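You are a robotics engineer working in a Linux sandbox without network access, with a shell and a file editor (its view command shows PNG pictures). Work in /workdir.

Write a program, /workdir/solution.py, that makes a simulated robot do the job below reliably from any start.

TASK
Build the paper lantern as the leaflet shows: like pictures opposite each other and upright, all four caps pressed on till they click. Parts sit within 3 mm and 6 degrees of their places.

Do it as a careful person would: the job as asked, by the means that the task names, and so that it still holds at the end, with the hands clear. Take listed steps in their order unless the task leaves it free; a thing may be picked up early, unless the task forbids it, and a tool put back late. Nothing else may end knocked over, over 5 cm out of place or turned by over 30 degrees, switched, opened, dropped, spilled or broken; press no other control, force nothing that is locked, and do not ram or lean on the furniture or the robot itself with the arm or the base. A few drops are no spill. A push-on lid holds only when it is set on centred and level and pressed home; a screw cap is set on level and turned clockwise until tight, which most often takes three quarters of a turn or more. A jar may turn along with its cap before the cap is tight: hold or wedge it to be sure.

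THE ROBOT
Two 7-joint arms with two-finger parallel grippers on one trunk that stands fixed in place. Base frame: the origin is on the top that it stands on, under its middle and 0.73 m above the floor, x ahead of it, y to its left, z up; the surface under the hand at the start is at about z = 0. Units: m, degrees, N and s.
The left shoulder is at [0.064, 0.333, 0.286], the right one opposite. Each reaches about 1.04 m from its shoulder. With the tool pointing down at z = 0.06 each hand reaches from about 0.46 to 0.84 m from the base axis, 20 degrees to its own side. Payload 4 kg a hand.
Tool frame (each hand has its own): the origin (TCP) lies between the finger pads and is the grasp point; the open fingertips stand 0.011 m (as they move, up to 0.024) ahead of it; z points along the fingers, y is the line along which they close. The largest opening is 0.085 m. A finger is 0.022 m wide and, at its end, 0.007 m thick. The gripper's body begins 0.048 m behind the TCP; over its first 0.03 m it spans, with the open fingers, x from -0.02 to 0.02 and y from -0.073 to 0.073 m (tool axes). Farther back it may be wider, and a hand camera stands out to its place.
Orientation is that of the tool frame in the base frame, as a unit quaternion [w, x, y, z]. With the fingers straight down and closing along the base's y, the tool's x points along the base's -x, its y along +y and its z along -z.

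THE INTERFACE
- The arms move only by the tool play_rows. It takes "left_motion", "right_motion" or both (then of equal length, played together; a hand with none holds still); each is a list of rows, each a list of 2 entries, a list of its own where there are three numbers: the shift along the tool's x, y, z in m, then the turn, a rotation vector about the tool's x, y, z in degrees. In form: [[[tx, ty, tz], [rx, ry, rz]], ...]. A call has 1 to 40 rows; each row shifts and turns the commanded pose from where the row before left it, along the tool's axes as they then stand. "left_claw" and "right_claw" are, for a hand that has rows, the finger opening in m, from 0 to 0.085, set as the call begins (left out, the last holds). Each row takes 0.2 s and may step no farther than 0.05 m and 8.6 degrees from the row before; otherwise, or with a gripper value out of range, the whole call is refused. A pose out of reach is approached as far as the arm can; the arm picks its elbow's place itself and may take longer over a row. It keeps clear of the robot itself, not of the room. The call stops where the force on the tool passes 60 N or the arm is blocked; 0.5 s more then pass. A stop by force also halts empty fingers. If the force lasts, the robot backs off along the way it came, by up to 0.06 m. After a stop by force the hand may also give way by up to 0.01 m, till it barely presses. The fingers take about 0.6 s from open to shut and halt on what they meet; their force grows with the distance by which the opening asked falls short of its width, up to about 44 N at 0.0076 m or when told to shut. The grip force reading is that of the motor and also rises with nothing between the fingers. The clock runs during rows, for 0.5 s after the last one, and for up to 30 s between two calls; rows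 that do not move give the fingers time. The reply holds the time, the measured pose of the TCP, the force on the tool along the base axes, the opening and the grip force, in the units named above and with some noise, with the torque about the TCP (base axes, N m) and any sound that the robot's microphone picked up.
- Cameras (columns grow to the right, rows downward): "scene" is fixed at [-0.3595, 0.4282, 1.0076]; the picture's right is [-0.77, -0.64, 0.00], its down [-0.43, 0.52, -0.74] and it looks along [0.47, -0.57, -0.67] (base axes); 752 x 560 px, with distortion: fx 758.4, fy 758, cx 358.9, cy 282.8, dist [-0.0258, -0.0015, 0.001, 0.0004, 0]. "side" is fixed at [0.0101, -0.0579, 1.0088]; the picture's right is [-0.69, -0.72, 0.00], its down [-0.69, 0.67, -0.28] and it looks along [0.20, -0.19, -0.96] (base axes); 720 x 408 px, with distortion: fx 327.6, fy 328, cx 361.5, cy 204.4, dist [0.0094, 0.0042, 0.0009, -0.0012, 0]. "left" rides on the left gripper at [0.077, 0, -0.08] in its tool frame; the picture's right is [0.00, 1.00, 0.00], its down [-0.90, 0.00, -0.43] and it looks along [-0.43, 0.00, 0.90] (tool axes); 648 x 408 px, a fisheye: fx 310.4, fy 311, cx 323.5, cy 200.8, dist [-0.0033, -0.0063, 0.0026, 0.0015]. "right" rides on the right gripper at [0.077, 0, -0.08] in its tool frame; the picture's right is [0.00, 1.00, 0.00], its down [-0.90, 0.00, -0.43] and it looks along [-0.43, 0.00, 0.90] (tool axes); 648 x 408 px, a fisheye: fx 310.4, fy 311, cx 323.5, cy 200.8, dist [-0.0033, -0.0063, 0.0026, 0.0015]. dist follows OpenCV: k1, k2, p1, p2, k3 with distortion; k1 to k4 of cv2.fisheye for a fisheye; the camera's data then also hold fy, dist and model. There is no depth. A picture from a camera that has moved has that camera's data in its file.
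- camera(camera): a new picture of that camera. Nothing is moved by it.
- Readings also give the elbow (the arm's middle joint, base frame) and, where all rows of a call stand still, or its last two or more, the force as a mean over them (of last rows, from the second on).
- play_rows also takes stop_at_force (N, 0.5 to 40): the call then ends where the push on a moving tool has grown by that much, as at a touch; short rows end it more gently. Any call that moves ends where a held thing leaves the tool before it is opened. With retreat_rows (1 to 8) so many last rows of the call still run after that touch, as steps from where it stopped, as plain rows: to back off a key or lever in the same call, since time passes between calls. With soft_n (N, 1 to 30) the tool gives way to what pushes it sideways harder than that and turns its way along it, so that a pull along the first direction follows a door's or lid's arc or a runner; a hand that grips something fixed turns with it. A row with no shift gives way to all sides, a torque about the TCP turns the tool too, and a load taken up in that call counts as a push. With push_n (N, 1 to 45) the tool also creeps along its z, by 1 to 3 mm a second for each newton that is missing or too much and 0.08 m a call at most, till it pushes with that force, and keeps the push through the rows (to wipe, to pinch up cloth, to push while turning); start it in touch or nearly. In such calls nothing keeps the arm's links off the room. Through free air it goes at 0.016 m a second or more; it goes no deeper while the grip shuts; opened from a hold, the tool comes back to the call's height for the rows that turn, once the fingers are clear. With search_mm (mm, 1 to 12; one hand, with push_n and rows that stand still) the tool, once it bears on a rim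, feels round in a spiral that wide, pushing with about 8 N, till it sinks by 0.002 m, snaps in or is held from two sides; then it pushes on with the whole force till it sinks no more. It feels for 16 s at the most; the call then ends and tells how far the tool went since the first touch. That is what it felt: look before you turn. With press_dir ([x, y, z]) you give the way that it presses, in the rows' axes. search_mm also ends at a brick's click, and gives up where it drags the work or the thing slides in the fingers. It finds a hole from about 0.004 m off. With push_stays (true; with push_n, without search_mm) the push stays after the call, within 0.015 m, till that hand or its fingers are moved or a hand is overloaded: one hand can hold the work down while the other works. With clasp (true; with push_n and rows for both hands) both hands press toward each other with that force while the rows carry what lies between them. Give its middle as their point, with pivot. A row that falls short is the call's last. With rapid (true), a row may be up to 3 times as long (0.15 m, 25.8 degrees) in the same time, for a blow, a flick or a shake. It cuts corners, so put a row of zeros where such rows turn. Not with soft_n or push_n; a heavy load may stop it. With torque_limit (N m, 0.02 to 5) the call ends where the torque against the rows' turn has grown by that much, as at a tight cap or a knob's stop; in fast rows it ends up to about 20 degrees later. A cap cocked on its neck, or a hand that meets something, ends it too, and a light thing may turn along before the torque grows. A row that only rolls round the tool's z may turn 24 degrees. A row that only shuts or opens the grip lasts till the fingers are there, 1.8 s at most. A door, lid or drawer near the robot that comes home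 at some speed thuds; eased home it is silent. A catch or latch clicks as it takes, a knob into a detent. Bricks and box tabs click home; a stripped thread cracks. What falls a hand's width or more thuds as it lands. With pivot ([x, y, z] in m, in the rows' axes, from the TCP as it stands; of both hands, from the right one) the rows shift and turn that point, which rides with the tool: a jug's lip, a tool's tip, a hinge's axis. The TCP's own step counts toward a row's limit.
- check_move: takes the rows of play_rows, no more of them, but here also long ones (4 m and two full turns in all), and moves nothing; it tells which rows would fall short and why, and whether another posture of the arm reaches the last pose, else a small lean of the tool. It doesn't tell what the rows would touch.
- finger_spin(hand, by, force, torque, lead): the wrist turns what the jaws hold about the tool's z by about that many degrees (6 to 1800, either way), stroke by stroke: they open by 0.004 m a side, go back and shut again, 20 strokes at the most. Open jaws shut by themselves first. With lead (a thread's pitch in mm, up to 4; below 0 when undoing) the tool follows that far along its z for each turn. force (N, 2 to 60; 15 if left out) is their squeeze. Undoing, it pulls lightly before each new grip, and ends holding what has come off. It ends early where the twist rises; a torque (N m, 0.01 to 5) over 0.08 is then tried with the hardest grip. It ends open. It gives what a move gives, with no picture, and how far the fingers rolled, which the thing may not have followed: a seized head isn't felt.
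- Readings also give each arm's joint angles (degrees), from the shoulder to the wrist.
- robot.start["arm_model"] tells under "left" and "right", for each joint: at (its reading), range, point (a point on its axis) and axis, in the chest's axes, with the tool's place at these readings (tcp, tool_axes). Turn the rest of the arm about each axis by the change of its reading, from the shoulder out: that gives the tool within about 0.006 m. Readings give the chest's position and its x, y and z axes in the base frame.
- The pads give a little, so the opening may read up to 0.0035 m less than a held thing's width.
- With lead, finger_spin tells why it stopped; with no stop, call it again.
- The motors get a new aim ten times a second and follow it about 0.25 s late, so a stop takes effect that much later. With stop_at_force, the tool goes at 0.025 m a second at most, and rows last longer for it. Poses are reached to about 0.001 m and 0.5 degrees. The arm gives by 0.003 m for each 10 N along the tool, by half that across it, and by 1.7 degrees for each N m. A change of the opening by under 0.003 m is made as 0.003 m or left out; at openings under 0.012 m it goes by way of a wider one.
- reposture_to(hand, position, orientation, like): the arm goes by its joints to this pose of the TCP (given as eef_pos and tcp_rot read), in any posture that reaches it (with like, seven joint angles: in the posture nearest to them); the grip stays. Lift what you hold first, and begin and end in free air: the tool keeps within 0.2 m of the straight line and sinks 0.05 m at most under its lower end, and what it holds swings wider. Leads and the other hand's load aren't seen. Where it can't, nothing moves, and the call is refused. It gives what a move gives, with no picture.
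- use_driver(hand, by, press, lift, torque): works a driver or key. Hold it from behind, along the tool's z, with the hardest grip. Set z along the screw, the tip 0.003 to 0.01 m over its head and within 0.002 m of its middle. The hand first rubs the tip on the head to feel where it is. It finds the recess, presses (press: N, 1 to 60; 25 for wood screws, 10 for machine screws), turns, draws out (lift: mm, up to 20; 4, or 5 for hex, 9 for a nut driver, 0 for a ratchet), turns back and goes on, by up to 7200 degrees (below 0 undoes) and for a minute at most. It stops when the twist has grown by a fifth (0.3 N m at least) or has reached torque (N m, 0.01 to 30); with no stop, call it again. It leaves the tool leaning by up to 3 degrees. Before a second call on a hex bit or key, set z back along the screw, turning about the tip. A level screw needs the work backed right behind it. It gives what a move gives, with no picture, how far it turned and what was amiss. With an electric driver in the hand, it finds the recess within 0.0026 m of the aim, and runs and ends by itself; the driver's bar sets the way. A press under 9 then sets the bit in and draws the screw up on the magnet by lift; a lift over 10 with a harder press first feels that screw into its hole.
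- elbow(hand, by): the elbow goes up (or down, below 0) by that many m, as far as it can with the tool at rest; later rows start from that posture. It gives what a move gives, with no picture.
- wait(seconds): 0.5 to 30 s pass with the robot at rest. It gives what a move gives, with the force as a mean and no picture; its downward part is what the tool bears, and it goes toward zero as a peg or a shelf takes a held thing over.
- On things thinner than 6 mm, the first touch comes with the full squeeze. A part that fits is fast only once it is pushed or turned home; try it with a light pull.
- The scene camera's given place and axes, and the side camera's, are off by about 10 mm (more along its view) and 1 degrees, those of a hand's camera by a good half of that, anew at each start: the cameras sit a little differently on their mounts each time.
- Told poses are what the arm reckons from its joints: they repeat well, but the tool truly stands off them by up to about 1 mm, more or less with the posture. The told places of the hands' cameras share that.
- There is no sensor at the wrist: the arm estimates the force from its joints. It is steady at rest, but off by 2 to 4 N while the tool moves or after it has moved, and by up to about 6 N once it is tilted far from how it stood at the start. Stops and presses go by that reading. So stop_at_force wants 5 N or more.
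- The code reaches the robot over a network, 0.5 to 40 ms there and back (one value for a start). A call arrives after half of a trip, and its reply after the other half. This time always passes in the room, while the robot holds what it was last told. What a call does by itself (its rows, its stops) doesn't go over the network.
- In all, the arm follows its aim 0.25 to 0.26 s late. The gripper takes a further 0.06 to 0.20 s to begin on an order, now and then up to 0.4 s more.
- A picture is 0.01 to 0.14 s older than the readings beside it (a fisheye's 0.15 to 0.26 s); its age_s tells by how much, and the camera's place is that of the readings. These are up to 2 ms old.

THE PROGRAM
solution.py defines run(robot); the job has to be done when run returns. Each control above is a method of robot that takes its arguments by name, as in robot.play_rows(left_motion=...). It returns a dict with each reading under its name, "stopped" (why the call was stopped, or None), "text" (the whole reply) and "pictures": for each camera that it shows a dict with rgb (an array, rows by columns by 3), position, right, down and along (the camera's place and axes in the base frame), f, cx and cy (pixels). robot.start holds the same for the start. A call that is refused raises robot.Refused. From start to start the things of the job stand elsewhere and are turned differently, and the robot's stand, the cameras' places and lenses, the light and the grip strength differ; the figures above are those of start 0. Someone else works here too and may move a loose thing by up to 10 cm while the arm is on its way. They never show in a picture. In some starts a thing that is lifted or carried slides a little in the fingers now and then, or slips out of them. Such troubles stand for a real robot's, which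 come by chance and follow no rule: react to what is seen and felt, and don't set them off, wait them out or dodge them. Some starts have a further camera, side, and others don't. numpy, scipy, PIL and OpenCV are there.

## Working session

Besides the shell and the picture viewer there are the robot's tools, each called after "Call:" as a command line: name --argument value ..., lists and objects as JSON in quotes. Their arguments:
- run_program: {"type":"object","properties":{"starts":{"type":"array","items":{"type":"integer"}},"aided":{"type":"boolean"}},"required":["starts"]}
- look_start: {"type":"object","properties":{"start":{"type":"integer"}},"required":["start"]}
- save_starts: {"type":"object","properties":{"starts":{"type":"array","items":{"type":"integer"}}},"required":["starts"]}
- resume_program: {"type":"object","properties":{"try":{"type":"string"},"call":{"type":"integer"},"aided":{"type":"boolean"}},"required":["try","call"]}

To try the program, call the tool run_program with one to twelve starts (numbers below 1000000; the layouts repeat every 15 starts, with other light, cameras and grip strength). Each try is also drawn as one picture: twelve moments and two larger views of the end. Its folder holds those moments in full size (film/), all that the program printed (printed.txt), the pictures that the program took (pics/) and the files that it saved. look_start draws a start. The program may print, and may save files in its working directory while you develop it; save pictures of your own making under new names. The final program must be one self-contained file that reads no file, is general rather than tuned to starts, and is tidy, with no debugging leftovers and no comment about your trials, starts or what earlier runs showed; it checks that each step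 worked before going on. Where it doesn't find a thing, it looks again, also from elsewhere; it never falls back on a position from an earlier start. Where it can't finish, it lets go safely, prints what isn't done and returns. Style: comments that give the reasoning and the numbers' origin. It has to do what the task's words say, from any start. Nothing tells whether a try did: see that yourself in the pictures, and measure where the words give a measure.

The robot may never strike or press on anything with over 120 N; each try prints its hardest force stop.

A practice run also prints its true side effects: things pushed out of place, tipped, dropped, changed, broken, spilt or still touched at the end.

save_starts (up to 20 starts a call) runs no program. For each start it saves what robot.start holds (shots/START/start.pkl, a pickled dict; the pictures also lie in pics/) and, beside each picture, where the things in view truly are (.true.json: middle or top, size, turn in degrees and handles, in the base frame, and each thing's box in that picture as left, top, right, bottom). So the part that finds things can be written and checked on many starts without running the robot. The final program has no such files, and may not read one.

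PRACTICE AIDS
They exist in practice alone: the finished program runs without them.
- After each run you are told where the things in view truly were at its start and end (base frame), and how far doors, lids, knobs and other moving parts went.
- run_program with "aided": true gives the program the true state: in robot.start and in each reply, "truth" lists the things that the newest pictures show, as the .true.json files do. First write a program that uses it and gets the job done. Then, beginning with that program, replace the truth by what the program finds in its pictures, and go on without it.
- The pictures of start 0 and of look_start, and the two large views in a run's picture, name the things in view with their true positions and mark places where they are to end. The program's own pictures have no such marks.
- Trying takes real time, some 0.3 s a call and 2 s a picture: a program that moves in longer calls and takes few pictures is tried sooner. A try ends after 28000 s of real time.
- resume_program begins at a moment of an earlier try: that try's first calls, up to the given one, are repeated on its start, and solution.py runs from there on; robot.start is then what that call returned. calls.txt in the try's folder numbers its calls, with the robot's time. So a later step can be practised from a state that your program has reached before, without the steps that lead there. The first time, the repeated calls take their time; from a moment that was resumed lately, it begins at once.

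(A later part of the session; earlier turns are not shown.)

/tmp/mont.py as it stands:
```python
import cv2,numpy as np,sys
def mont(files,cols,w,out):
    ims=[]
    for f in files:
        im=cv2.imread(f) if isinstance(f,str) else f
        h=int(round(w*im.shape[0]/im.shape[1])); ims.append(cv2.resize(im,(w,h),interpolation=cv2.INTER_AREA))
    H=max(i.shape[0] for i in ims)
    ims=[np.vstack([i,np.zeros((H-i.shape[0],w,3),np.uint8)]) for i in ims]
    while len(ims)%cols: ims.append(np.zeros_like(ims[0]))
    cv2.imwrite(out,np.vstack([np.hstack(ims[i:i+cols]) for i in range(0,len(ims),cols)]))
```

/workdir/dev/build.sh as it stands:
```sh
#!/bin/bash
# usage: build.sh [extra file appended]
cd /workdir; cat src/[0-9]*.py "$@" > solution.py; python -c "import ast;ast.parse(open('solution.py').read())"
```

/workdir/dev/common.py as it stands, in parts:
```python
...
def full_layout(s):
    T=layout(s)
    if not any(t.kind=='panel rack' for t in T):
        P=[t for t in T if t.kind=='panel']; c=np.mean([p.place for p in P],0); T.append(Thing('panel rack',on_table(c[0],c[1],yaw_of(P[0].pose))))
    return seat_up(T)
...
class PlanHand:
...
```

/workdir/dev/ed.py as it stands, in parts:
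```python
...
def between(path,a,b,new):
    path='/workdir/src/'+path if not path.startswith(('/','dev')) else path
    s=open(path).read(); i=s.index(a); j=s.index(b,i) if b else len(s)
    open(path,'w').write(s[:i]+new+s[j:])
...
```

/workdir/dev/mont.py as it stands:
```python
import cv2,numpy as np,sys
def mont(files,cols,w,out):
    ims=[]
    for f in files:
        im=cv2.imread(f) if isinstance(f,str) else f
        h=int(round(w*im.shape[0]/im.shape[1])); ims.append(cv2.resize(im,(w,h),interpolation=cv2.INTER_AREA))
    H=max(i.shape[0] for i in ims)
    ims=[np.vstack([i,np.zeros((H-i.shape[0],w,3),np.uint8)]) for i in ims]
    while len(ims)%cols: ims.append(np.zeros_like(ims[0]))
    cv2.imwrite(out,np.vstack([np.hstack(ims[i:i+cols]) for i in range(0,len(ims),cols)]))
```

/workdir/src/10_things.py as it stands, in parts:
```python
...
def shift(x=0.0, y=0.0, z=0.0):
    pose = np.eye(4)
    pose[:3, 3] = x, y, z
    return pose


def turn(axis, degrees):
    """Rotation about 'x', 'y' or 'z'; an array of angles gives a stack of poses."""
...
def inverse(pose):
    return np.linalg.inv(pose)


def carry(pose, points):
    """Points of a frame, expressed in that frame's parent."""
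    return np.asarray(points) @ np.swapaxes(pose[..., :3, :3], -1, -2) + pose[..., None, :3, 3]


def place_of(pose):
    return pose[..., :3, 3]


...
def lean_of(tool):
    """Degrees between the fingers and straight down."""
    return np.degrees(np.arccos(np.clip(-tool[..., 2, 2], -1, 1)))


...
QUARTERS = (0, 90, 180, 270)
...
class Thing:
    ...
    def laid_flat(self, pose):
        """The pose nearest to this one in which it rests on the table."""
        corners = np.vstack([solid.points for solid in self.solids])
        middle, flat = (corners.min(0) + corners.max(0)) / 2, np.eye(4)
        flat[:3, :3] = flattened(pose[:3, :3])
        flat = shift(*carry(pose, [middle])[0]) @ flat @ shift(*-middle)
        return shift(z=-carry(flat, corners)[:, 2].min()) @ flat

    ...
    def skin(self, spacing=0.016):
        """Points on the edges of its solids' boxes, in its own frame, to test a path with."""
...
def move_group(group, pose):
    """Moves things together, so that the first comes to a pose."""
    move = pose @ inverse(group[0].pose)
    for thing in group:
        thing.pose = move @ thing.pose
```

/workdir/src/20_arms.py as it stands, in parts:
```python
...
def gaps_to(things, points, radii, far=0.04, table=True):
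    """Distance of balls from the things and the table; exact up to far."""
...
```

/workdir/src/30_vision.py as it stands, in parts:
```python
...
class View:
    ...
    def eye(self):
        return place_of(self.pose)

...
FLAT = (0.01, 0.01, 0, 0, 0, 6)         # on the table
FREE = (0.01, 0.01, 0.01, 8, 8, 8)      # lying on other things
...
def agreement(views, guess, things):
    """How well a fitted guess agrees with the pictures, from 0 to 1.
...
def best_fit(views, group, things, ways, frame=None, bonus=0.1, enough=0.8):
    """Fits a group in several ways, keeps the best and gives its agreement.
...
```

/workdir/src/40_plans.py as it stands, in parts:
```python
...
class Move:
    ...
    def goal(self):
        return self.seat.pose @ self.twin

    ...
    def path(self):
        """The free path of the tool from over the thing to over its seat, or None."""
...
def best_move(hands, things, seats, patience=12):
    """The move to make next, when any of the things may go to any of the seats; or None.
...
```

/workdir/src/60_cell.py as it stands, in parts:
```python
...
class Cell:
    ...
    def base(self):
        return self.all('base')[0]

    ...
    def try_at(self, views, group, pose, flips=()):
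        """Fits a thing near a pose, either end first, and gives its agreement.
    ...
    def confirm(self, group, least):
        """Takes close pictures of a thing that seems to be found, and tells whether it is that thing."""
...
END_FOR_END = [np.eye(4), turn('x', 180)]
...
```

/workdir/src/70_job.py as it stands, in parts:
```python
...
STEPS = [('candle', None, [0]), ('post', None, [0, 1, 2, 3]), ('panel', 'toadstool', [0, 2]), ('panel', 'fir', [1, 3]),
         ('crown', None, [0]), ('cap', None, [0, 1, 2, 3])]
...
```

```bash
cd /workdir && cat /tmp/a1.py; cat dev/common.py dev/ed.py; grep -h "END post cap" runs/02[0-2]_*/printed.txt | awk '{print $NF}' | sort -n | uniq -c | tail -20; cat /tmp/c2.py
```

```text
import sys; sys.path.insert(0,'/workdir/dev')
from common import *
run=sys.argv[1]; S=load(run); ns=list(map(int,sys.argv[2:])); c=cell_at(S[ns[-1]]); views=views_of(S,ns,c)
x=[x for x in S[ns[-1]]['truth'] if x['name']=='post cap' and x['tilt']>5][0]; print(x['centre'],x['yaw'],x['tilt'])
c.things=[t for t in c.things if not(t.kind=='cap' and length(t.middle-x['centre'])<0.03)]
th=Thing('cap',np.eye(4)); c.things.append(th); R=[]
for tilt,az in [(0,0),(180,0)]+[(t,a) for t in (90,) for a in range(0,360,45)]+[(140,a) for a in range(0,360,90)]:
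    p=shift(*x['centre'])@shift(0.001,-0.001,0)@turn('z',az)@turn('y',tilt)@shift(z=-0.011)
    s=c.try_at(views,[th],p,[np.eye(4)]); g=fit(views,[Guess([th],(0,)*6)],c.things,3); R.append((round(s,2),tilt,az,g.points,round(g.share,2),th.pose[:3,2].copy(),(th.middle-x['centre'])*1e3,th.pose))
R.sort(key=lambda r:-r[0])
for r in R[:7]: print(*r[:7])
th.pose=R[0][7]; ims=[]
for v in views:
    uv=v.pixels(np.array(x['centre'])); im=dots(v,[th],c.things,cv2.resize(np.uint8(255*(v.rgb[:,:,::-1]/255)**0.6),None,fx=5,fy=5,interpolation=cv2.INTER_CUBIC),5); im=np.pad(im,((150,150),(150,150),(0,0))); u,w=np.int32(uv*5); ims.append(im[w:w+300,u:u+300])
cv2.imwrite('/tmp/a_%s.png'%run[-2:],np.hstack(ims))
import sys,pickle,json,glob,time,os; sys.path.insert(0,'/workdir'); sys.path.insert(0,'/workdir/dev')
from solution import *
from mont import mont
np.set_printoptions(precision=3,suppress=True,linewidth=200)
NAMES={'lantern base':'base','battery candle':'candle','grooved post':'post','toadstool panel':'panel','fir panel':'panel','crown frame':'crown','post cap':'cap','panel rack':'panel rack','paper lantern leaflet':'leaflet'}
def truth_things(L,racks=True):
    T=[]
    for t in L:
        k=NAMES.get(t['name'])
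        if not k: continue
        c=t['centre']; th=Thing(k,on_table(c[0],c[1],t['yaw'],c[2]-t['size'][2]/2 if k in('post','panel') or c[2]>0.04 and k!='leaflet' else 0))
        if k=='panel': th.picture=t['name'].split()[0]
        T.append(th)
    P=[t for t in T if t.kind=='post']
    if racks and len(P)==4:
        xy=np.array([p.place[:2] for p in P]); d=np.linalg.svd(xy-xy.mean(0))[2][0]
        T.append(Thing('post rack',on_table(*xy.mean(0),np.degrees(np.arctan2(d[1],d[0])))))
    return T
def seat_up(T):
    for t in T:
        R=[r for r in T if r.kind==t.kind+' rack']
        if R: t.seat=Seat(R[0],inverse(R[0].pose)@t.pose,SEATS[R[0].kind][t.kind][1])
    return T
def layout(s):
    seen={}
    files=[f for ss in range(s%15,60,15) for f in glob.glob(f'/workdir/shots/{ss}/pics/*.true.json')]
    L=[t for f in files for t in json.load(open(f))['things']]
    for f in glob.glob('/workdir/dev/extra_truth/%d_*.json'%(s%15)): L+=json.load(open(f))
    for t in L:
        if not any(k[0]==t['name'] and np.linalg.norm(np.array(k[1])-t['centre'])<0.01 for k in seen): seen[(t['name'],tuple(t['centre']))]=t
    return truth_things(list(seen.values()))
def draw(view,things,scale=2,im=None,col=(255,0,255)):
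    if im is None: im=cv2.resize(view.rgb,None,fx=scale,fy=scale,interpolation=cv2.INTER_CUBIC)[:,:,::-1].copy()
    for th in things:
        for s in th.solids:
            P=carry(th.pose,s.points); eye=place_of(view.pose); d=unit(P.mean(0)-eye); a=unit(np.cross(d,[0.3,0.5,0.8])); b=np.cross(d,a)
            r=P-eye; z=r@d
            if z.min()<=0.001: continue
            h=ConvexHull(np.c_[r@a/z,r@b/z]).vertices
            for i,j in zip(h,np.roll(h,1)):
                uv=view.pixels(np.linspace(P[i],P[j],8)); cv2.polylines(im,[np.int32(((uv+.5)*scale-.5)*16)],False,col,1,cv2.LINE_AA,4)
    return im
_m=pickle.load(open('/workdir/shots/0/start.pkl','rb'))
ARMS={k:Arm(_m['arm_model'][k],np.array(_m['chest position'])) for k in('left','right')}
class FakeHand:
    def __init__(s): s.mount=np.eye(4); s.doubt=0.007
def tool_of(st,h):
    w,x,y,z=st[h+'_tcp_rot']; T=shift(*st[h+'_eef_pos']); T[:3,:3]=Rotation.from_quat([x,y,z,w]).as_matrix(); return T
def mkview(d,hands):
    h=d['cam']; st=d['state']; B=[]
    for k,a in ARMS.items():
        hb=hand_balls(st[k+'_opening']); p,r=a.balls(np.array(st[k+'_joint angles'])*a.signs,hb); p[:len(hb)]=carry(tool_of(st,k),hb[:,:3])
        B+=[np.c_[p,r],np.c_[np.linspace(a.foot,a.shoulder,8),np.full(8,0.05)]]
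    for a,b,r in Room.MAST: B.append(np.c_[np.linspace(a,b,25),np.full(25,r)])
    return View(d,hands[h],np.vstack(B))
def classim(v):
    C={'table':(255,128,0),'brown':(0,0,255),'orange':(0,200,255),'wood':(0,255,0),'white':(255,0,255)}
    im=sum(v.colour(k)[...,None]/255*np.array(c) for k,c in C.items())
    return np.uint8(np.clip(im,0,255)*(0.3+0.7*v.clear[...,None]/255))
def full_layout(s):
    T=layout(s)
    if not any(t.kind=='panel rack' for t in T):
        P=[t for t in T if t.kind=='panel']; c=np.mean([p.place for p in P],0); T.append(Thing('panel rack',on_table(c[0],c[1],yaw_of(P[0].pose))))
    return seat_up(T)
PARK={'left':np.array([70,5,0,75,0,100,0.]),'right':np.array([-70,5,0,75,0,100,0.])}

class PlanHand:
    def __init__(s,side,T): s.side=side; s.arm=ARMS[side]; s.T=T; s.held=None; s.avoids=lambda t:False
    def room(s,without=(),planning=True):
        o='left' if s.side=='right' else 'right'; P={'left':np.array([75,5,0,75,0,100,0.]),'right':np.array([-75,5,0,75,0,100,0.])}
        return Room(s.arm,[t for t in s.T if t not in without],ARMS[o],P[o])
def load(run):
    d=pickle.load(open(f'/workdir/runs/{run}/shots.pkl','rb'))
    F=sorted([f for f in os.listdir(f'/workdir/runs/{run}/pics') if f.endswith('.png') and not f.startswith('000')],key=lambda f:int(f.split('_')[0]))
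    F=F[len(F)-len(d['shots'])-(1 if F[-1].endswith('scene.png') and d['shots'][-1]['cam']!='scene' else 0):]
    for s,f in zip(d['shots'],F): s['run']=run; s['file']='pics/'+f; assert s['cam'] in f,(s['n'],f)
    return {s['n']:s for s in d['shots'] if s['cam'] in('left','right')}
def shot(s):
    H={k:FakeHand() for k in('left','right')}
    for k,m in zip(H,s['mounts']): H[k].mount=m.copy(); H[k].doubt=0.003
    d=dict(s); d['rgb']=cv2.imread(f"/workdir/runs/{s['run']}/{s['file']}")[:,:,::-1].copy()
    T=[]
    for k,p,pic,host in s['things']: t=Thing(k,p.copy()); t.picture=pic; T.append(t)
    for t,x in zip(T,s['things']):
        if x[3] is not None: t.seat=Seat(T[x[3]],inverse(T[x[3]].pose)@t.pose,0.014)
    return mkview(d,H),T
def dots(view,group,things,im,scale=2):
    p,n,c=outline(view,group,things)
    if len(p):
        off,st=edges(view,p,n,c,3); met=((st>0.2)&(np.abs(off)<1.3)).any(1)
        for uv,m in zip(view.pixels(p),met): cv2.circle(im,tuple(np.int32((uv+.5)*scale-.5).tolist()),1,(0,255,0) if m else (0,0,255),-1)
    return im
def cell_at(s):
    """A Cell with the model and readings of a saved shot; its robot cannot move."""
    class R: pass
    r=R(); r.start=dict(_m); r.start.update(s['state']); r.Refused=RuntimeError
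    c=Cell(r); v,T=shot(s); c.things=T
    for h,m,k in zip(c.hands,s['mounts'],s['held']):
        h.mount=m.copy(); h.doubt=0.003
        if k is not None: h.held=T[k]; h.grip=inverse(T[k].pose)@h.tool
    for t in T:
        if t.host is not None: t.seat=c.seat_of(t) or t.seat
        t.strayed=t.pose[2,2]<0.95
    g=np.array([(x,y) for x in np.arange(0.1,0.6,0.02) for y in np.arange(-0.6,0.6,0.02)]); c.spots=g[np.argsort(length(g-(0.4,0)))]
    return c
def views_of(S,ns,c):
    H={h.side:h for h in c.hands}; V=[]
    for n in ns:
        d=dict(S[n]); d['rgb']=cv2.imread(f"/workdir/runs/{d['run']}/{d['file']}")[:,:,::-1].copy(); V.append(mkview(d,H))
    return V
def table_of(S):
    ns=list(S); first=[n for n in ns if S[n]['tag'].endswith('fetch')]; c=cell_at(S[max(n for n in ns if n<first[0])])
    return Map(views_of(S,ns[:20],c),c.things,(0.3,0),1.1,0.01).table()
def sub(path, old, new, count=1):
    path='/workdir/src/'+path if not path.startswith(('/','dev')) else path
    s=open(path).read()
    assert s.count(old)>=1,(path,old[:70])
    open(path,'w').write(s.replace(old,new,count))
def between(path,a,b,new):
    path='/workdir/src/'+path if not path.startswith(('/','dev')) else path
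    s=open(path).read(); i=s.index(a); j=s.index(b,i) if b else len(s)
    open(path,'w').write(s[:i]+new+s[j:])
T,A,V,P,H,C,J='10_things.py 20_arms.py 30_vision.py 40_plans.py 50_hands.py 60_cell.py 70_job.py'.split()
     85 0
      1 87
      1 88
      1 153
import sys; sys.path.insert(0,'/workdir/dev')
from common import *
for r in sys.argv[1:]:
    S=load(r); ns=list(S); n=ns[-1]; c=cell_at(S[n]); b=Builder(c)
    first=[m for m in ns if S[m]['tag'].endswith('fetch')][0]; c.spots=Map(views_of(S,ns[:8],c),[],(0.4,0),0.6,0.02).bare_spots()
    for p in c.all('cap'): p.built_in=p.host is c.base
    for p in c.all('panel'): p.picture=p.picture or 'fir'
    for k in range(3):
        name,parts,seats=b.undone()[0]; t=time.time()
        try: m=b.choose(parts,seats)
        except (Stuck,Trouble) as e: print(r,e,'%.1fs'%(time.time()-t)); break
        print(r,m.hand.side,m.thing.kind,m.thing.middle,m.thing.pose[:3,2],'->',m.seat.host and m.seat.host.kind,place_of(m.goal),m.goal[:3,2],'grip z %.3f lean %.0f/%.0f'%(m.grip[2,3],lean_of(m.thing.pose@m.grip),lean_of(m.goal@m.grip)),'%.1fs'%(time.time()-t))
        m.thing.pose,m.thing.seat=m.landing,m.seat
        if m.seat.host is c.base: break
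```

```bash
cd /workdir && cp -r src /tmp/src_022 && python - <<'E'
import sys; sys.path.insert(0,'dev')
from ed import *
between(C,"    def try_at(self","    def confirm(self",'''    def try_at(self, views, group, pose):
        """Fits a thing near a pose, in each attitude that it could be mistaken in, and gives its agreement.

        It lies flat on the table, unless something else is there to prop it or it rocks on its dome.
        """
        thing, others, results = group[0], [other for other in self.things if other not in group], []
        middle = shift(*place_of(thing.solids[0].frame))
        about = shift(*place_of(pose @ middle)) if thing.kind == 'cap' else pose @ middle
        for start in about @ np.array(ATTITUDES.get(thing.kind, [np.eye(4)])) @ inverse(middle):
            results.append((best_fit(views, group, self.things, [(thing.laid_flat(start), FLAT, 12)]), thing.pose))
            if not thing.seats and results[-1][0] < 0.8:
                score = best_fit(views, group, self.things, [(start, FREE, 12)])
                propped = gaps_to(others, carry(thing.pose, thing.skin(0.008)), 0, table=False).min() < 0.004
                rocks = thing.kind == 'cap' and thing.pose[2, 2] < -0.5 and thing.lowest < 0.002
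                if thing.lowest > -0.002 and (propped or rocks):
                    results.append((score - 0.05, thing.pose))
        score, pose = max(results, key=lambda result: result[0])
        move_group(group, pose)
        return score

''')
between(C,"END_FOR_END =","KIT =",'''END_FOR_END = [np.eye(4), turn('x', 180)]
ATTITUDES = {'post': END_FOR_END, 'candle': END_FOR_END,        # a cap is nearly a ball to the cameras
             'cap': [*END_FOR_END, *(turn('z', range(0, 360, 45)) @ turn('x', 90)),
                     *(turn('z', QUARTERS) @ turn('x', 140))]}
''')
E
dev/build.sh; cat > /tmp/f1.py <<'E'
import sys; sys.path.insert(0,'/workdir/dev')
from common import *
for s in range(15):
    T=full_layout(s); H=[PlanHand(k,T) for k in('left','right')]; base=[t for t in T if t.kind=='base'][0]; out=[]; t0=time.time()
    for kind,pic,nums in STEPS:
        seats=[base.seats[kind][n] for n in nums]; parts=[t for t in T if t.kind==kind and t.picture==pic]
        while seats:
            m=best_move(H,parts,seats)
            if m is None:
                out.append('%s!NONE'%kind); p=parts[0]; st=seats[0]; p.pose=st.pose; p.seat=st; parts.remove(p); seats.remove(st); continue
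            out.append('%s%s%.0f'%(kind[:3],m.hand.side[0].upper(),lean_of(m.goal@m.grip))); m.thing.pose=m.goal; m.thing.seat=m.seat; parts.remove(m.thing); seats.remove(m.seat)
    print(s,' '.join(out),'%.0fs'%(time.time()-t0),flush=True)
E
OPENBLAS_NUM_THREADS=1 python /tmp/f1.py
```

```text
0 canL0 posR0 posR0 posR0 posR0 panL0 panL0 panL0 panL0 croR15 capR45 capR30 capR30 capL15 8s
1 canL0 posR0 posR0 posR0 posR0 panR0 panL0 panL0 panR0 croR15 capR15 capL0 capL0 capR0 8s
2 canR0 posL0 posL0 posL0 posL0 panR0 panL0 panL0 panR0 croL0 capL15 capL0 capL0 capL0 8s
3 canR0 posL0 posL0 posL0 posL0 panR0 panR0 panR0 panR0 croL0 capR0 capL0 capL0 capL0 8s
4 canL15 posR45 posR15 posR15 posR0 panL0 panL0 panL15 panL0 croR15 capR45 capR30 capL15 capL0 8s
5 canR0 posL0 posL0 posL0 posL0 panL0 panR0 panL0 panL0 croL0 capL15 capR0 capL0 capR0 8s
6 canL0 posL0 posR0 posL0 posL0 panR0 panR0 panR0 panR0 croR0 capR0 capR0 capL0 capR0 7s
7 canR30 posL0 posL0 posR0 posL0 panL0 panR0 panR0 panR0 croL0 capL15 capR0 capL0 capR0 9s
8 canL0 posR30 posR15 posR0 posR0 panL0 panL0 panL15 panL0 croR0 capR30 capL30 capR0 capL0 11s
9 canR0 posR0 posL0 posR0 posL0 panL0 panR0 panR0 panL0 croR0 capR15 capL0 capR0 capR0 8s
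10 canL0 posR0 posR0 posR0 posR0 panL0 panR0 panR0 panL0 croR15 capR45 capR30 capL0 capL0 11s
11 canR0 posL0 posR0 posR0 posL0 panR0 panR0 panR0 panR0 croR0 capR15 capR0 capR0 capL0 9s
12 canR15 posR0 posR0 posR0 posR0 panL15 panR0 panR0 panR0 croR0 capL15 capL15 capR0 capL0 9s
13 canR0 posL0 posL0 posL0 posL0 panR0 panR0 panR0 panR0 croL0 capR0 capL0 capR0 capR0 8s
14 canR0 posR0 posL0 posL0 posL0 panR0 panL0 panR0 panR0 croL0 capL15 capL15 capR0 capR0 10s
```

```bash
cd /workdir && dev/build.sh dev/trace.py
```

```text
(no output)
```

Call:
run_program --starts '[45,46,48,50,51,52,37,32]' --aided true

```text
start 45: the program ran to its end; ended at 1306 s after 955 calls; force stops 0; side effects: none; picture: runs/023_start45/film.png
truly, at the start (base frame, m): lantern base middle [0.272, -0.188, 0.013], turned -66.0 degrees; battery candle middle [0.03, -0.193, 0.036], turned 2.0 degrees; grooved post middle [0.342, -0.397, 0.095], turned -106.0 degrees; grooved post middle [0.329, -0.445, 0.095], turned -16.0 degrees; grooved post middle [0.315, -0.493, 0.095], turned -106.0 degrees; grooved post middle [0.301, -0.541, 0.095], turned 164.0 degrees; toadstool panel middle [0.201, 0.03, 0.071], turned -92.0 degrees; fir panel middle [0.246, 0.029, 0.071], turned -92.0 degrees; toadstool panel middle [0.336, 0.026, 0.071], turned -92.0 degrees; fir panel middle [0.291, 0.027, 0.071], turned -92.0 degrees; crown frame middle [0.061, -0.575, 0.006], turned -9.0 degrees; post cap middle [0.059, -0.069, 0.011], turned -114.0 degrees; post cap middle [0.028, -0.255, 0.011], turned 112.0 degrees; post cap middle [0.17, -0.352, 0.011], turned 143.0 degrees; post cap middle [0.141, -0.434, 0.011], turned -18.0 degrees; paper lantern leaflet middle [0.526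, -0.309, 0.133], turned -96.0 degrees
truly, at the end (base frame, m): lantern base middle [0.272, -0.188, 0.013], turned -66.0 degrees; battery candle middle [0.271, -0.189, 0.052], turned 27.0 degrees; grooved post middle [0.195, -0.159, 0.097], turned -65.0 degrees; grooved post middle [0.349, -0.217, 0.097], turned 114.0 degrees; grooved post middle [0.243, -0.265, 0.097], turned 25.0 degrees; grooved post middle [0.3, -0.111, 0.097], turned -155.0 degrees; toadstool panel middle [0.295, -0.241, 0.091], turned -156.0 degrees; fir panel middle [0.219, -0.212, 0.091], turned -66.0 degrees; toadstool panel middle [0.248, -0.136, 0.091], turned -155.0 degrees; fir panel middle [0.324, -0.164, 0.091], turned -65.0 degrees; crown frame middle [0.272, -0.188, 0.163], turned 115.0 degrees; post cap middle [0.3, -0.111, 0.18], turned -89.0 degrees; post cap middle [0.195, -0.159, 0.18], turned 51.0 degrees; post cap middle [0.0, -0.06, 0.011], turned 96.0 degrees; post cap middle [0.243, -0.265, 0.18], turned 28.0 degrees

start 46: the program ran to its end; ended at 1606 s after 1179 calls; force stops 0; side effects: none; picture: runs/023_start46/film.png
truly, at the start (base frame, m): lantern base middle [0.276, -0.162, 0.013], turned -162.0 degrees; battery candle middle [0.104, -0.151, 0.036], turned -104.0 degrees; grooved post middle [0.331, -0.324, 0.095], turned -106.0 degrees; grooved post middle [0.317, -0.372, 0.095], turned -16.0 degrees; grooved post middle [0.303, -0.42, 0.095], turned -106.0 degrees; grooved post middle [0.289, -0.468, 0.095], turned 164.0 degrees; toadstool panel middle [0.206, 0.139, 0.071], turned -90.0 degrees; fir panel middle [0.251, 0.139, 0.071], turned -90.0 degrees; toadstool panel middle [0.341, 0.139, 0.071], turned -90.0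 degrees; fir panel middle [0.296, 0.139, 0.071], turned -90.0 degrees; crown frame middle [0.094, -0.49, 0.006], turned 14.0 degrees; post cap middle [0.126, -0.009, 0.011], turned -177.0 degrees; post cap middle [0.099, 0.167, 0.011], turned 59.0 degrees; post cap middle [0.09, 0.031, 0.011], turned -101.0 degrees; post cap middle [0.049, -0.189, 0.011], turned -118.0 degrees; paper lantern leaflet middle [0.515, -0.074, 0.133], turned -86.0 degrees
truly, at the end (base frame, m): lantern base middle [0.276, -0.162, 0.013], turned -162.0 degrees; battery candle middle [0.276, -0.162, 0.052], turned -87.0 degrees; grooved post middle [0.313, -0.09, 0.097], turned -162.0 degrees; grooved post middle [0.239, -0.235, 0.097], turned 18.0 degrees; grooved post middle [0.203, -0.125, 0.097], turned -72.0 degrees; grooved post middle [0.349, -0.2, 0.097], turned 108.0 degrees; toadstool panel middle [0.258, -0.108, 0.091], turned -162.0 degrees; fir panel middle [0.332, -0.144, 0.091], turned -72.0 degrees; toadstool panel middle [0.293, -0.218, 0.091], turned -162.0 degrees; fir panel middle [0.22, -0.18, 0.091], turned -72.0 degrees; crown frame middle [0.276, -0.162, 0.163], turned 108.0 degrees; post cap middle [0.349, -0.2, 0.18], turned -160.0 degrees; post cap middle [0.313, -0.09, 0.18], turned 14.0 degrees; post cap middle [0.203, -0.125, 0.18], turned -144.0 degrees; post cap middle [0.239, -0.235, 0.18], turned 37.0 degrees

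start 48: the program ran to its end; ended at 1224 s after 899 calls; force stops 0; side effects: andon cap3 on the floor; picture: runs/023_start48/film.png
truly, at the start (base frame, m): lantern base middle [0.468, 0.016, 0.013], turned 157.0 degrees; battery candle middle [0.621, -0.165, 0.036], turned -122.0 degrees; grooved post middle [0.37, 0.16, 0.095], turned 90.0 degrees; grooved post middle [0.37, 0.21, 0.095], turned -180.0 degrees; grooved post middle [0.37, 0.26, 0.095], turned 90.0 degrees; grooved post middle [0.37, 0.31, 0.095], turned 0.0 degrees; toadstool panel middle [0.506, -0.322, 0.071], turned 57.0 degrees; fir panel middle [0.468, -0.297, 0.071], turned 57.0 degrees; toadstool panel middle [0.393, -0.249, 0.071], turned 57.0 degrees; fir panel middle [0.431, -0.273, 0.071], turned 57.0 degrees; crown frame middle [0.51, 0.35, 0.006], turned 96.0 degrees; post cap middle [0.639, 0.172, 0.011], turned 50.0 degrees; post cap middle [0.618, -0.009, 0.011], turned 107.0 degrees; post cap middle [0.409, -0.129, 0.011], turned -164.0 degrees; post cap middle [0.636, 0.055, 0.011], turned 165.0 degrees; panel rack middle [0.451, -0.286, 0.014], turned 57.0 degrees
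truly, at the end (base frame, m): lantern base middle [0.468, 0.016, 0.013], turned 157.0 degrees; battery candle middle [0.468, 0.016, 0.052], turned -85.0 degrees; grooved post middle [0.544, 0.046, 0.097], turned 158.0 degrees; grooved post middle [0.437, 0.092, 0.097], turned -113.0 degrees; grooved post middle [0.498, -0.061, 0.097], turned 65.0 degrees; grooved post middle [0.391, -0.014, 0.097], turned -22.0 degrees; toadstool panel middle [0.522, -0.007, 0.091], turned 66.0 degrees; fir panel middle [0.445, -0.037, 0.091], turned 157.0 degrees; toadstool panel middle [0.415, 0.039, 0.091], turned 67.0 degrees; fir panel middle [0.491, 0.069, 0.091], turned 157.0 degrees; crown frame middle [0.468, 0.016, 0.163], turned 67.0 degrees; post cap middle [0.437, 0.092, 0.18], turned 24.0 degrees; post cap middle [0.618, -0.009, 0.011], turned 107.0 degrees; post cap middle [0.409, -0.129, 0.011], turned -164.0 degrees; post cap middle [0.701, -0.177, -0.719], turned 180.0 degrees

start 50: the program ran to its end; ended at 1048 s after 897 calls; force stops 0; side effects: none; picture: runs/023_start50/film.png
truly, at the start (base frame, m): lantern base middle [0.403, 0.237, 0.013], turned -160.0 degrees; battery candle middle [0.371, -0.004, 0.036], turned -135.0 degrees; grooved post middle [0.453, 0.424, 0.095], turned 49.0 degrees; grooved post middle [0.487, 0.462, 0.095], turned 139.0 degrees; grooved post middle [0.52, 0.499, 0.095], turned 49.0 degrees; grooved post middle [0.553, 0.537, 0.095], turned -41.0 degrees; toadstool panel middle [0.242, 0.024, 0.071], turned 64.0 degrees; fir panel middle [0.201, 0.044, 0.071], turned 64.0 degrees; toadstool panel middle [0.12, 0.083, 0.071], turned 64.0 degrees; fir panel middle [0.16, 0.063, 0.071],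 turned 64.0 degrees; crown frame middle [0.689, 0.441, 0.006], turned -24.0 degrees; post cap middle [0.221, 0.211, 0.011], turned -88.0 degrees; post cap middle [0.452, 0.093, 0.011], turned 66.0 degrees; post cap middle [0.507, 0.322, 0.011], turned -109.0 degrees; post cap middle [0.468, 0.043, 0.011], turned -26.0 degrees; post rack middle [0.503, 0.48, 0.012], turned 49.0 degrees
truly, at the end (base frame, m): lantern base middle [0.403, 0.237, 0.013], turned -160.0 degrees; battery candle middle [0.403, 0.236, 0.052], turned -117.0 degrees; grooved post middle [0.477, 0.201, 0.097], turned 110.0 degrees; grooved post middle [0.438, 0.311, 0.097], turned -161.0 degrees; grooved post middle [0.368, 0.162, 0.097], turned 19.0 degrees; grooved post middle [0.33, 0.272, 0.097], turned -71.0 degrees; toadstool panel middle [0.384, 0.291, 0.091], turned -161.0 degrees; fir panel middle [0.458, 0.256, 0.091], turned 109.0 degrees; toadstool panel middle [0.422, 0.182, 0.091], turned 20.0 degrees; fir panel middle [0.348, 0.217, 0.091], turned 109.0 degrees; crown frame middle [0.404, 0.236, 0.163], turned -71.0 degrees; post cap middle [0.368, 0.162, 0.18], turned -99.0 degrees; post cap middle [0.438, 0.311, 0.18], turned 84.0 degrees; post cap middle [0.33, 0.272, 0.18], turned -124.0 degrees; post cap middle [0.477, 0.201, 0.18], turned -16.0 degrees; paper lantern leaflet middle [0.259, 0.551, 0.133], turned 36.0 degrees

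start 51: the program ran to its end; ended at 1101 s after 850 calls; force stops 0; side effects: none; picture: runs/023_start51/film.png
truly, at the start (base frame, m): lantern base middle [0.384, -0.021, 0.013], turned 14.0 degrees; battery candle middle [0.523, 0.038, 0.036], turned -4.0 degrees; grooved post middle [0.327, 0.203, 0.095], turned 71.0 degrees; grooved post middle [0.343, 0.25, 0.095], turned 161.0 degrees; grooved post middle [0.36, 0.297, 0.095], turned 71.0 degrees; grooved post middle [0.376, 0.344, 0.095], turned -19.0 degrees; toadstool panel middle [0.599, -0.292, 0.071], turned 85.0 degrees; fir panel middle [0.554, -0.288, 0.071], turned 85.0 degrees; toadstool panel middle [0.464, -0.28, 0.071], turned 85.0 degrees; fir panel middle [0.509, -0.284, 0.071], turned 85.0 degrees; crown frame middle [0.525, 0.17, 0.006], turned -89.0 degrees; post cap middle [0.657, 0.088, 0.011], turned 124.0 degrees; post cap middle [0.56, -0.032, 0.011], turned 48.0 degrees; post cap middle [0.66, 0.025, 0.011], turned 83.0 degrees; post cap middle [0.593, -0.158, 0.011], turned 120.0 degrees; post rack middle [0.352, 0.274, 0.012], turned 71.0 degrees
truly, at the end (base frame, m): lantern base middle [0.384, -0.021, 0.013], turned 14.0 degrees; battery candle middle [0.384, -0.021, 0.052], turned -23.0 degrees; grooved post middle [0.454, -0.064, 0.097], turned 104.0 degrees; grooved post middle [0.427, 0.049, 0.097], turned -166.0 degrees; grooved post middle [0.341, -0.091, 0.097], turned 14.0 degrees; grooved post middle [0.314, 0.022, 0.097], turned -76.0 degrees; toadstool panel middle [0.397, -0.078, 0.091], turned -166.0 degrees; fir panel middle [0.441, -0.007, 0.091], turned 103.0 degrees; toadstool panel middle [0.37, 0.036, 0.091], turned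 -166.0 degrees; fir panel middle [0.327, -0.034, 0.091], turned 104.0 degrees; crown frame middle [0.384, -0.022, 0.163], turned -76.0 degrees; post cap middle [0.427, 0.049, 0.18], turned 109.0 degrees; post cap middle [0.314, 0.022, 0.18], turned 35.0 degrees; post cap middle [0.341, -0.092, 0.18], turned 97.0 degrees; post cap middle [0.454, -0.064, 0.18], turned 134.0 degrees

start 52: the program ran to its end; ended at 1215 s after 959 calls; force stops 0; side effects: none; picture: runs/023_start52/film.png
truly, at the start (base frame, m): lantern base middle [0.194, 0.023, 0.013], turned -86.0 degrees; battery candle middle [0.1, 0.238, 0.036], turned 103.0 degrees; grooved post middle [0.273, -0.106, 0.095], turned -104.0 degrees; grooved post middle [0.262, -0.154, 0.095], turned -14.0 degrees; grooved post middle [0.25, -0.203, 0.095], turned -104.0 degrees; grooved post middle [0.238, -0.251, 0.095], turned 166.0 degrees; toadstool panel middle [0.211, 0.319, 0.071], turned -98.0 degrees; fir panel middle [0.256, 0.313, 0.071], turned -98.0 degrees; toadstool panel middle [0.345, 0.3, 0.071], turned -98.0 degrees; fir panel middle [0.3, 0.306, 0.071], turned -98.0 degrees; crown frame middle [0.062, -0.174, 0.006], turned -9.0 degrees; post cap middle [0.313, -0.04, 0.011], turned -19.0 degrees; post cap middle [0.302, 0.195, 0.011], turned -24.0 degrees; post cap middle [0.251, 0.175, 0.011], turned -55.0 degrees; post cap middle [0.356, -0.234, 0.011], turned 75.0 degrees; paper lantern leaflet middle [0.501, -0.015, 0.133], turned -89.0 degrees
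truly, at the end (base frame, m): lantern base middle [0.194, 0.023, 0.013], turned -86.0 degrees; battery candle middle [0.195, 0.023, 0.052], turned 106.0 degrees; grooved post middle [0.132, 0.077, 0.097], turned -87.0 degrees; grooved post middle [0.139, -0.038, 0.097], turned 4.0 degrees; grooved post middle [0.248, 0.085, 0.097], turned -177.0 degrees; grooved post middle [0.255, -0.031, 0.097], turned 94.0 degrees; toadstool panel middle [0.197, -0.035, 0.091], turned -176.0 degrees; fir panel middle [0.135, 0.019, 0.091], turned -86.0 degrees; toadstool panel middle [0.189, 0.081, 0.091], turned -176.0 degrees; fir panel middle [0.251, 0.027, 0.091], turned -86.0 degrees; crown frame middle [0.194, 0.022, 0.163], turned 4.0 degrees; post cap middle [0.248, 0.085, 0.18], turned -15.0 degrees; post cap middle [0.139, -0.038, 0.18], turned -21.0 degrees; post cap middle [0.132, 0.077, 0.18], turned -52.0 degrees; post cap middle [0.255, -0.031, 0.18], turned 83.0 degrees

start 37: the program ran to its end; ended at 1339 s after 971 calls; force stops 0; side effects: none; picture: runs/023_start37/film.png
truly, at the start (base frame, m): lantern base middle [0.194, 0.023, 0.013], turned -86.0 degrees; battery candle middle [0.1, 0.238, 0.036], turned 103.0 degrees; grooved post middle [0.273, -0.106, 0.095], turned -104.0 degrees; grooved post middle [0.262, -0.154, 0.095], turned -14.0 degrees; grooved post middle [0.25, -0.203, 0.095], turned -104.0 degrees; grooved post middle [0.238, -0.251, 0.095], turned 166.0 degrees; toadstool panel middle [0.211, 0.319, 0.071], turned -98.0 degrees; fir panel middle [0.256, 0.313, 0.071], turned -98.0 degrees; toadstool panel middle [0.345, 0.3, 0.071], turned -98.0 degrees; fir panel middle [0.3, 0.306, 0.071], turned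 -98.0 degrees; crown frame middle [0.062, -0.174, 0.006], turned -9.0 degrees; post cap middle [0.313, -0.04, 0.011], turned -19.0 degrees; post cap middle [0.302, 0.195, 0.011], turned -24.0 degrees; post cap middle [0.251, 0.175, 0.011], turned -55.0 degrees; post cap middle [0.356, -0.234, 0.011], turned 75.0 degrees; paper lantern leaflet middle [0.501, -0.015, 0.133], turned -89.0 degrees
truly, at the end (base frame, m): lantern base middle [0.194, 0.023, 0.013], turned -86.0 degrees; grooved post middle [0.132, 0.077, 0.097], turned -86.0 degrees; grooved post middle [0.14, -0.039, 0.097], turned 4.0 degrees; grooved post middle [0.248, 0.085, 0.097], turned -176.0 degrees; grooved post middle [0.255, -0.031, 0.097], turned 94.0 degrees; toadstool panel middle [0.197, -0.035, 0.091], turned -176.0 degrees; fir panel middle [0.252, 0.027, 0.091], turned -86.0 degrees; toadstool panel middle [0.19, 0.08, 0.091], turned -176.0 degrees; fir panel middle [0.136, 0.019, 0.091], turned -86.0 degrees; crown frame middle [0.194, 0.022, 0.163], turned 4.0 degrees; post cap middle [0.248, 0.085, 0.18], turned -16.0 degrees; post cap middle [0.14, -0.039, 0.18], turned -20.0 degrees; post cap middle [0.232, 0.14, 0.011], turned -13.0 degrees; post cap middle [0.255, -0.031, 0.18], turned 81.0 degrees

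start 32: the program ran to its end; ended at 1037 s after 860 calls; force stops 0; side effects: none; picture: runs/023_start32/film.png
truly, at the start (base frame, m): lantern base middle [0.348, 0.228, 0.013], turned 96.0 degrees; battery candle middle [0.283, 0.047, 0.036], turned 121.0 degrees; grooved post middle [0.385, 0.414, 0.095], turned 47.0 degrees; grooved post middle [0.419, 0.451, 0.095], turned 137.0 degrees; grooved post middle [0.453, 0.488, 0.095], turned 47.0 degrees; grooved post middle [0.487, 0.524, 0.095], turned -43.0 degrees; toadstool panel middle [0.211, 0.09, 0.071], turned 53.0 degrees; fir panel middle [0.175, 0.117, 0.071], turned 53.0 degrees; toadstool panel middle [0.104, 0.172, 0.071], turned 53.0 degrees; fir panel middle [0.14, 0.145, 0.071], turned 53.0 degrees; crown frame middle [0.712, 0.42, 0.006], turned -63.0 degrees; post cap middle [0.566, 0.173, 0.011], turned 19.0 degrees; post cap middle [0.456, 0.119, 0.011], turned 53.0 degrees; post cap middle [0.443, 0.371, 0.011], turned -121.0 degrees; post cap middle [0.632, 0.243, 0.011], turned -62.0 degrees; paper lantern leaflet middle [0.262, 0.535, 0.133], turned 37.0 degrees
truly, at the end (base frame, m): lantern base middle [0.348, 0.228, 0.013], turned 96.0 degrees; battery candle middle [0.349, 0.229, 0.052], turned 127.0 degrees; grooved post middle [0.412, 0.176, 0.097], turned 96.0 degrees; grooved post middle [0.4, 0.292, 0.097], turned -174.0 degrees; grooved post middle [0.297, 0.164, 0.097], turned 6.0 degrees; grooved post middle [0.284, 0.28, 0.097], turned -84.0 degrees; toadstool panel middle [0.342, 0.286, 0.091], turned -174.0 degrees; fir panel middle [0.406, 0.234, 0.091], turned 96.0 degrees; toadstool panel middle [0.354, 0.17, 0.091], turned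 6.0 degrees; fir panel middle [0.29, 0.222, 0.091], turned 96.0 degrees; crown frame middle [0.348, 0.228, 0.163], turned -84.0 degrees; post cap middle [0.297, 0.164, 0.18], turned -4.0 degrees; post cap middle [0.412, 0.176, 0.18], turned 58.0 degrees; post cap middle [0.284, 0.28, 0.18], turned -146.0 degrees; post cap middle [0.4, 0.292, 0.18], turned -55.0 degrees; paper lantern leaflet middle [0.262, 0.535, 0.133], turned 37.0 degrees
```

```bash
cd /workdir; python dev/judge.py 023 190
```

```text
== 023_start32 OK ['real time 619 s, cpu 85 s']
    Going on after this: the cap is not where it was put
    The lantern is built.
== 023_start37 BAD 1 [('post cap', [0.232, 0.14, 0.011], -13.0, 153.0)] ['real time 819 s, cpu 151 s']
    Going on after this: the cap slipped out of the right hand
    Cannot finish: neither arm can bring the cap to its place
    Not done: put in 1 cap
== 023_start45 BAD 1 [('post cap', [0.0, -0.06, 0.011], 96.0, 0.0)] ['real time 834 s, cpu 166 s']
      [634] CHECK right hand would fall short: row 28, 29 (row 28: the arm would meet the robot's body; short by 0.016 m and 3.0 degrees; no clear posture reaches the last pose from here; it doe
      [635] CHECK right hand would fall short: row 27, 28, 29, 30 (row 27: the arm would meet the robot's body; short by 0.01 m and 1.0 degrees; no clear posture reaches the last pose from here;
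      [636] CHECK right hand would fall short: row 21, 22, 23 (row 21: the arm would meet the robot's body; short by 0.008 m and 2.0 degrees; no clear posture reaches the last pose from here; it
      [637] CHECK right hand would fall short: row 25, 26 (row 25: the arm would meet the robot's body; short by 0.016 m and 3.0 degrees; no clear posture reaches the last pose from here; it doe
      [683] t=875.7 play_rows stopped in row 5 (left hand): the held thing left the tool;  [] [0.2077, -0.3797, 0.1633] F [0.2, 1.1, -0.5] 0.0 20.4
    Going on after this: the cap slipped out of the left hand
      [800] t=1068.7 reposture_to stopped (left hand): the held thing left the tool; the comma ['heard: thud'] [0.1837, -0.3381, 0.2238] F [2.9, 2.1, -1.4] 0.0 20.2
    Going on after this: the cap slipped out of the left hand
    Cannot finish: neither arm can bring the cap to its place
    Not done: put in 1 cap
== 023_start46 OK ['real time 1039 s, cpu 228 s']
    Going on after this: the panel is not where it was
      [826] t=1033.8 play_rows stopped in row 7 (left hand): the held thing left the tool;  [] [0.1105, -0.064, 0.0845] F [-1.2, -0.3, -0.1] 0.0 17.1
    Going on after this: the cap slipped out of the left hand
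      [877] t=1136.2 play_rows stopped in row 12 (left hand): the held thing left the tool; ['heard: thud'] [0.1771, -0.0361, 0.227] F [-0.2, 0.5, -1.0] 0.0 17.3
    Going on after this: the cap slipped out of the left hand
    Going on after this: the cap is not where it was
    The lantern is built.
== 023_start48 BAD 3 [('post cap', [0.618, -0.009, 0.011], 107.0, 0.0), ('post cap', [0.409, -0.129, 0.011], -164.0, 0.0)] ['real time 786 s, cpu 159 s']
      [583] t=748.0 play_rows stopped in row 6 (left hand): the held thing left the tool;  ['heard: thud'] [0.5184, 0.2901, 0.2219] F [-0.7, 0.2, -1.3] 0.0 20.9
    Going on after this: the crown slipped out of the left hand
      [736] t=936.0 play_rows stopped in row 18 (right hand): the held thing left the tool ['heard: thud'] [0.6061, -0.1904, 0.2812] F [0.4, 0.4, 1.6] 0.0 20.6
    Going on after this: the cap slipped out of the right hand
      [737] t=937.4 play_rows  ['heard: thud, thud'] [0.6059, -0.1902, 0.2812] F [1.2, -0.1, 1.3] 0.0359 0.1
    Cannot finish: a cap is nowhere to be seen
    Not done: put in 3 cap
== 023_start50 OK ['real time 646 s, cpu 76 s']
    Going on after this: a cap did not click
    The lantern is built.
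== 023_start51 OK ['real time 687 s, cpu 110 s']
    The lantern is built.
== 023_start52 OK ['real time 732 s, cpu 97 s']
    Going on after this: the panel is not where it was
    Going on after this: the panel is not where it was
      [634] t=842.5 play_rows stopped in row 6 (left hand): the held thing left the tool;  ['heard: thud'] [0.0312, -0.1296, 0.2019] F [-0.3, 1.3, 1.5] 0.0 23.0
    Going on after this: the crown slipped out of the left hand
    The lantern is built.
```

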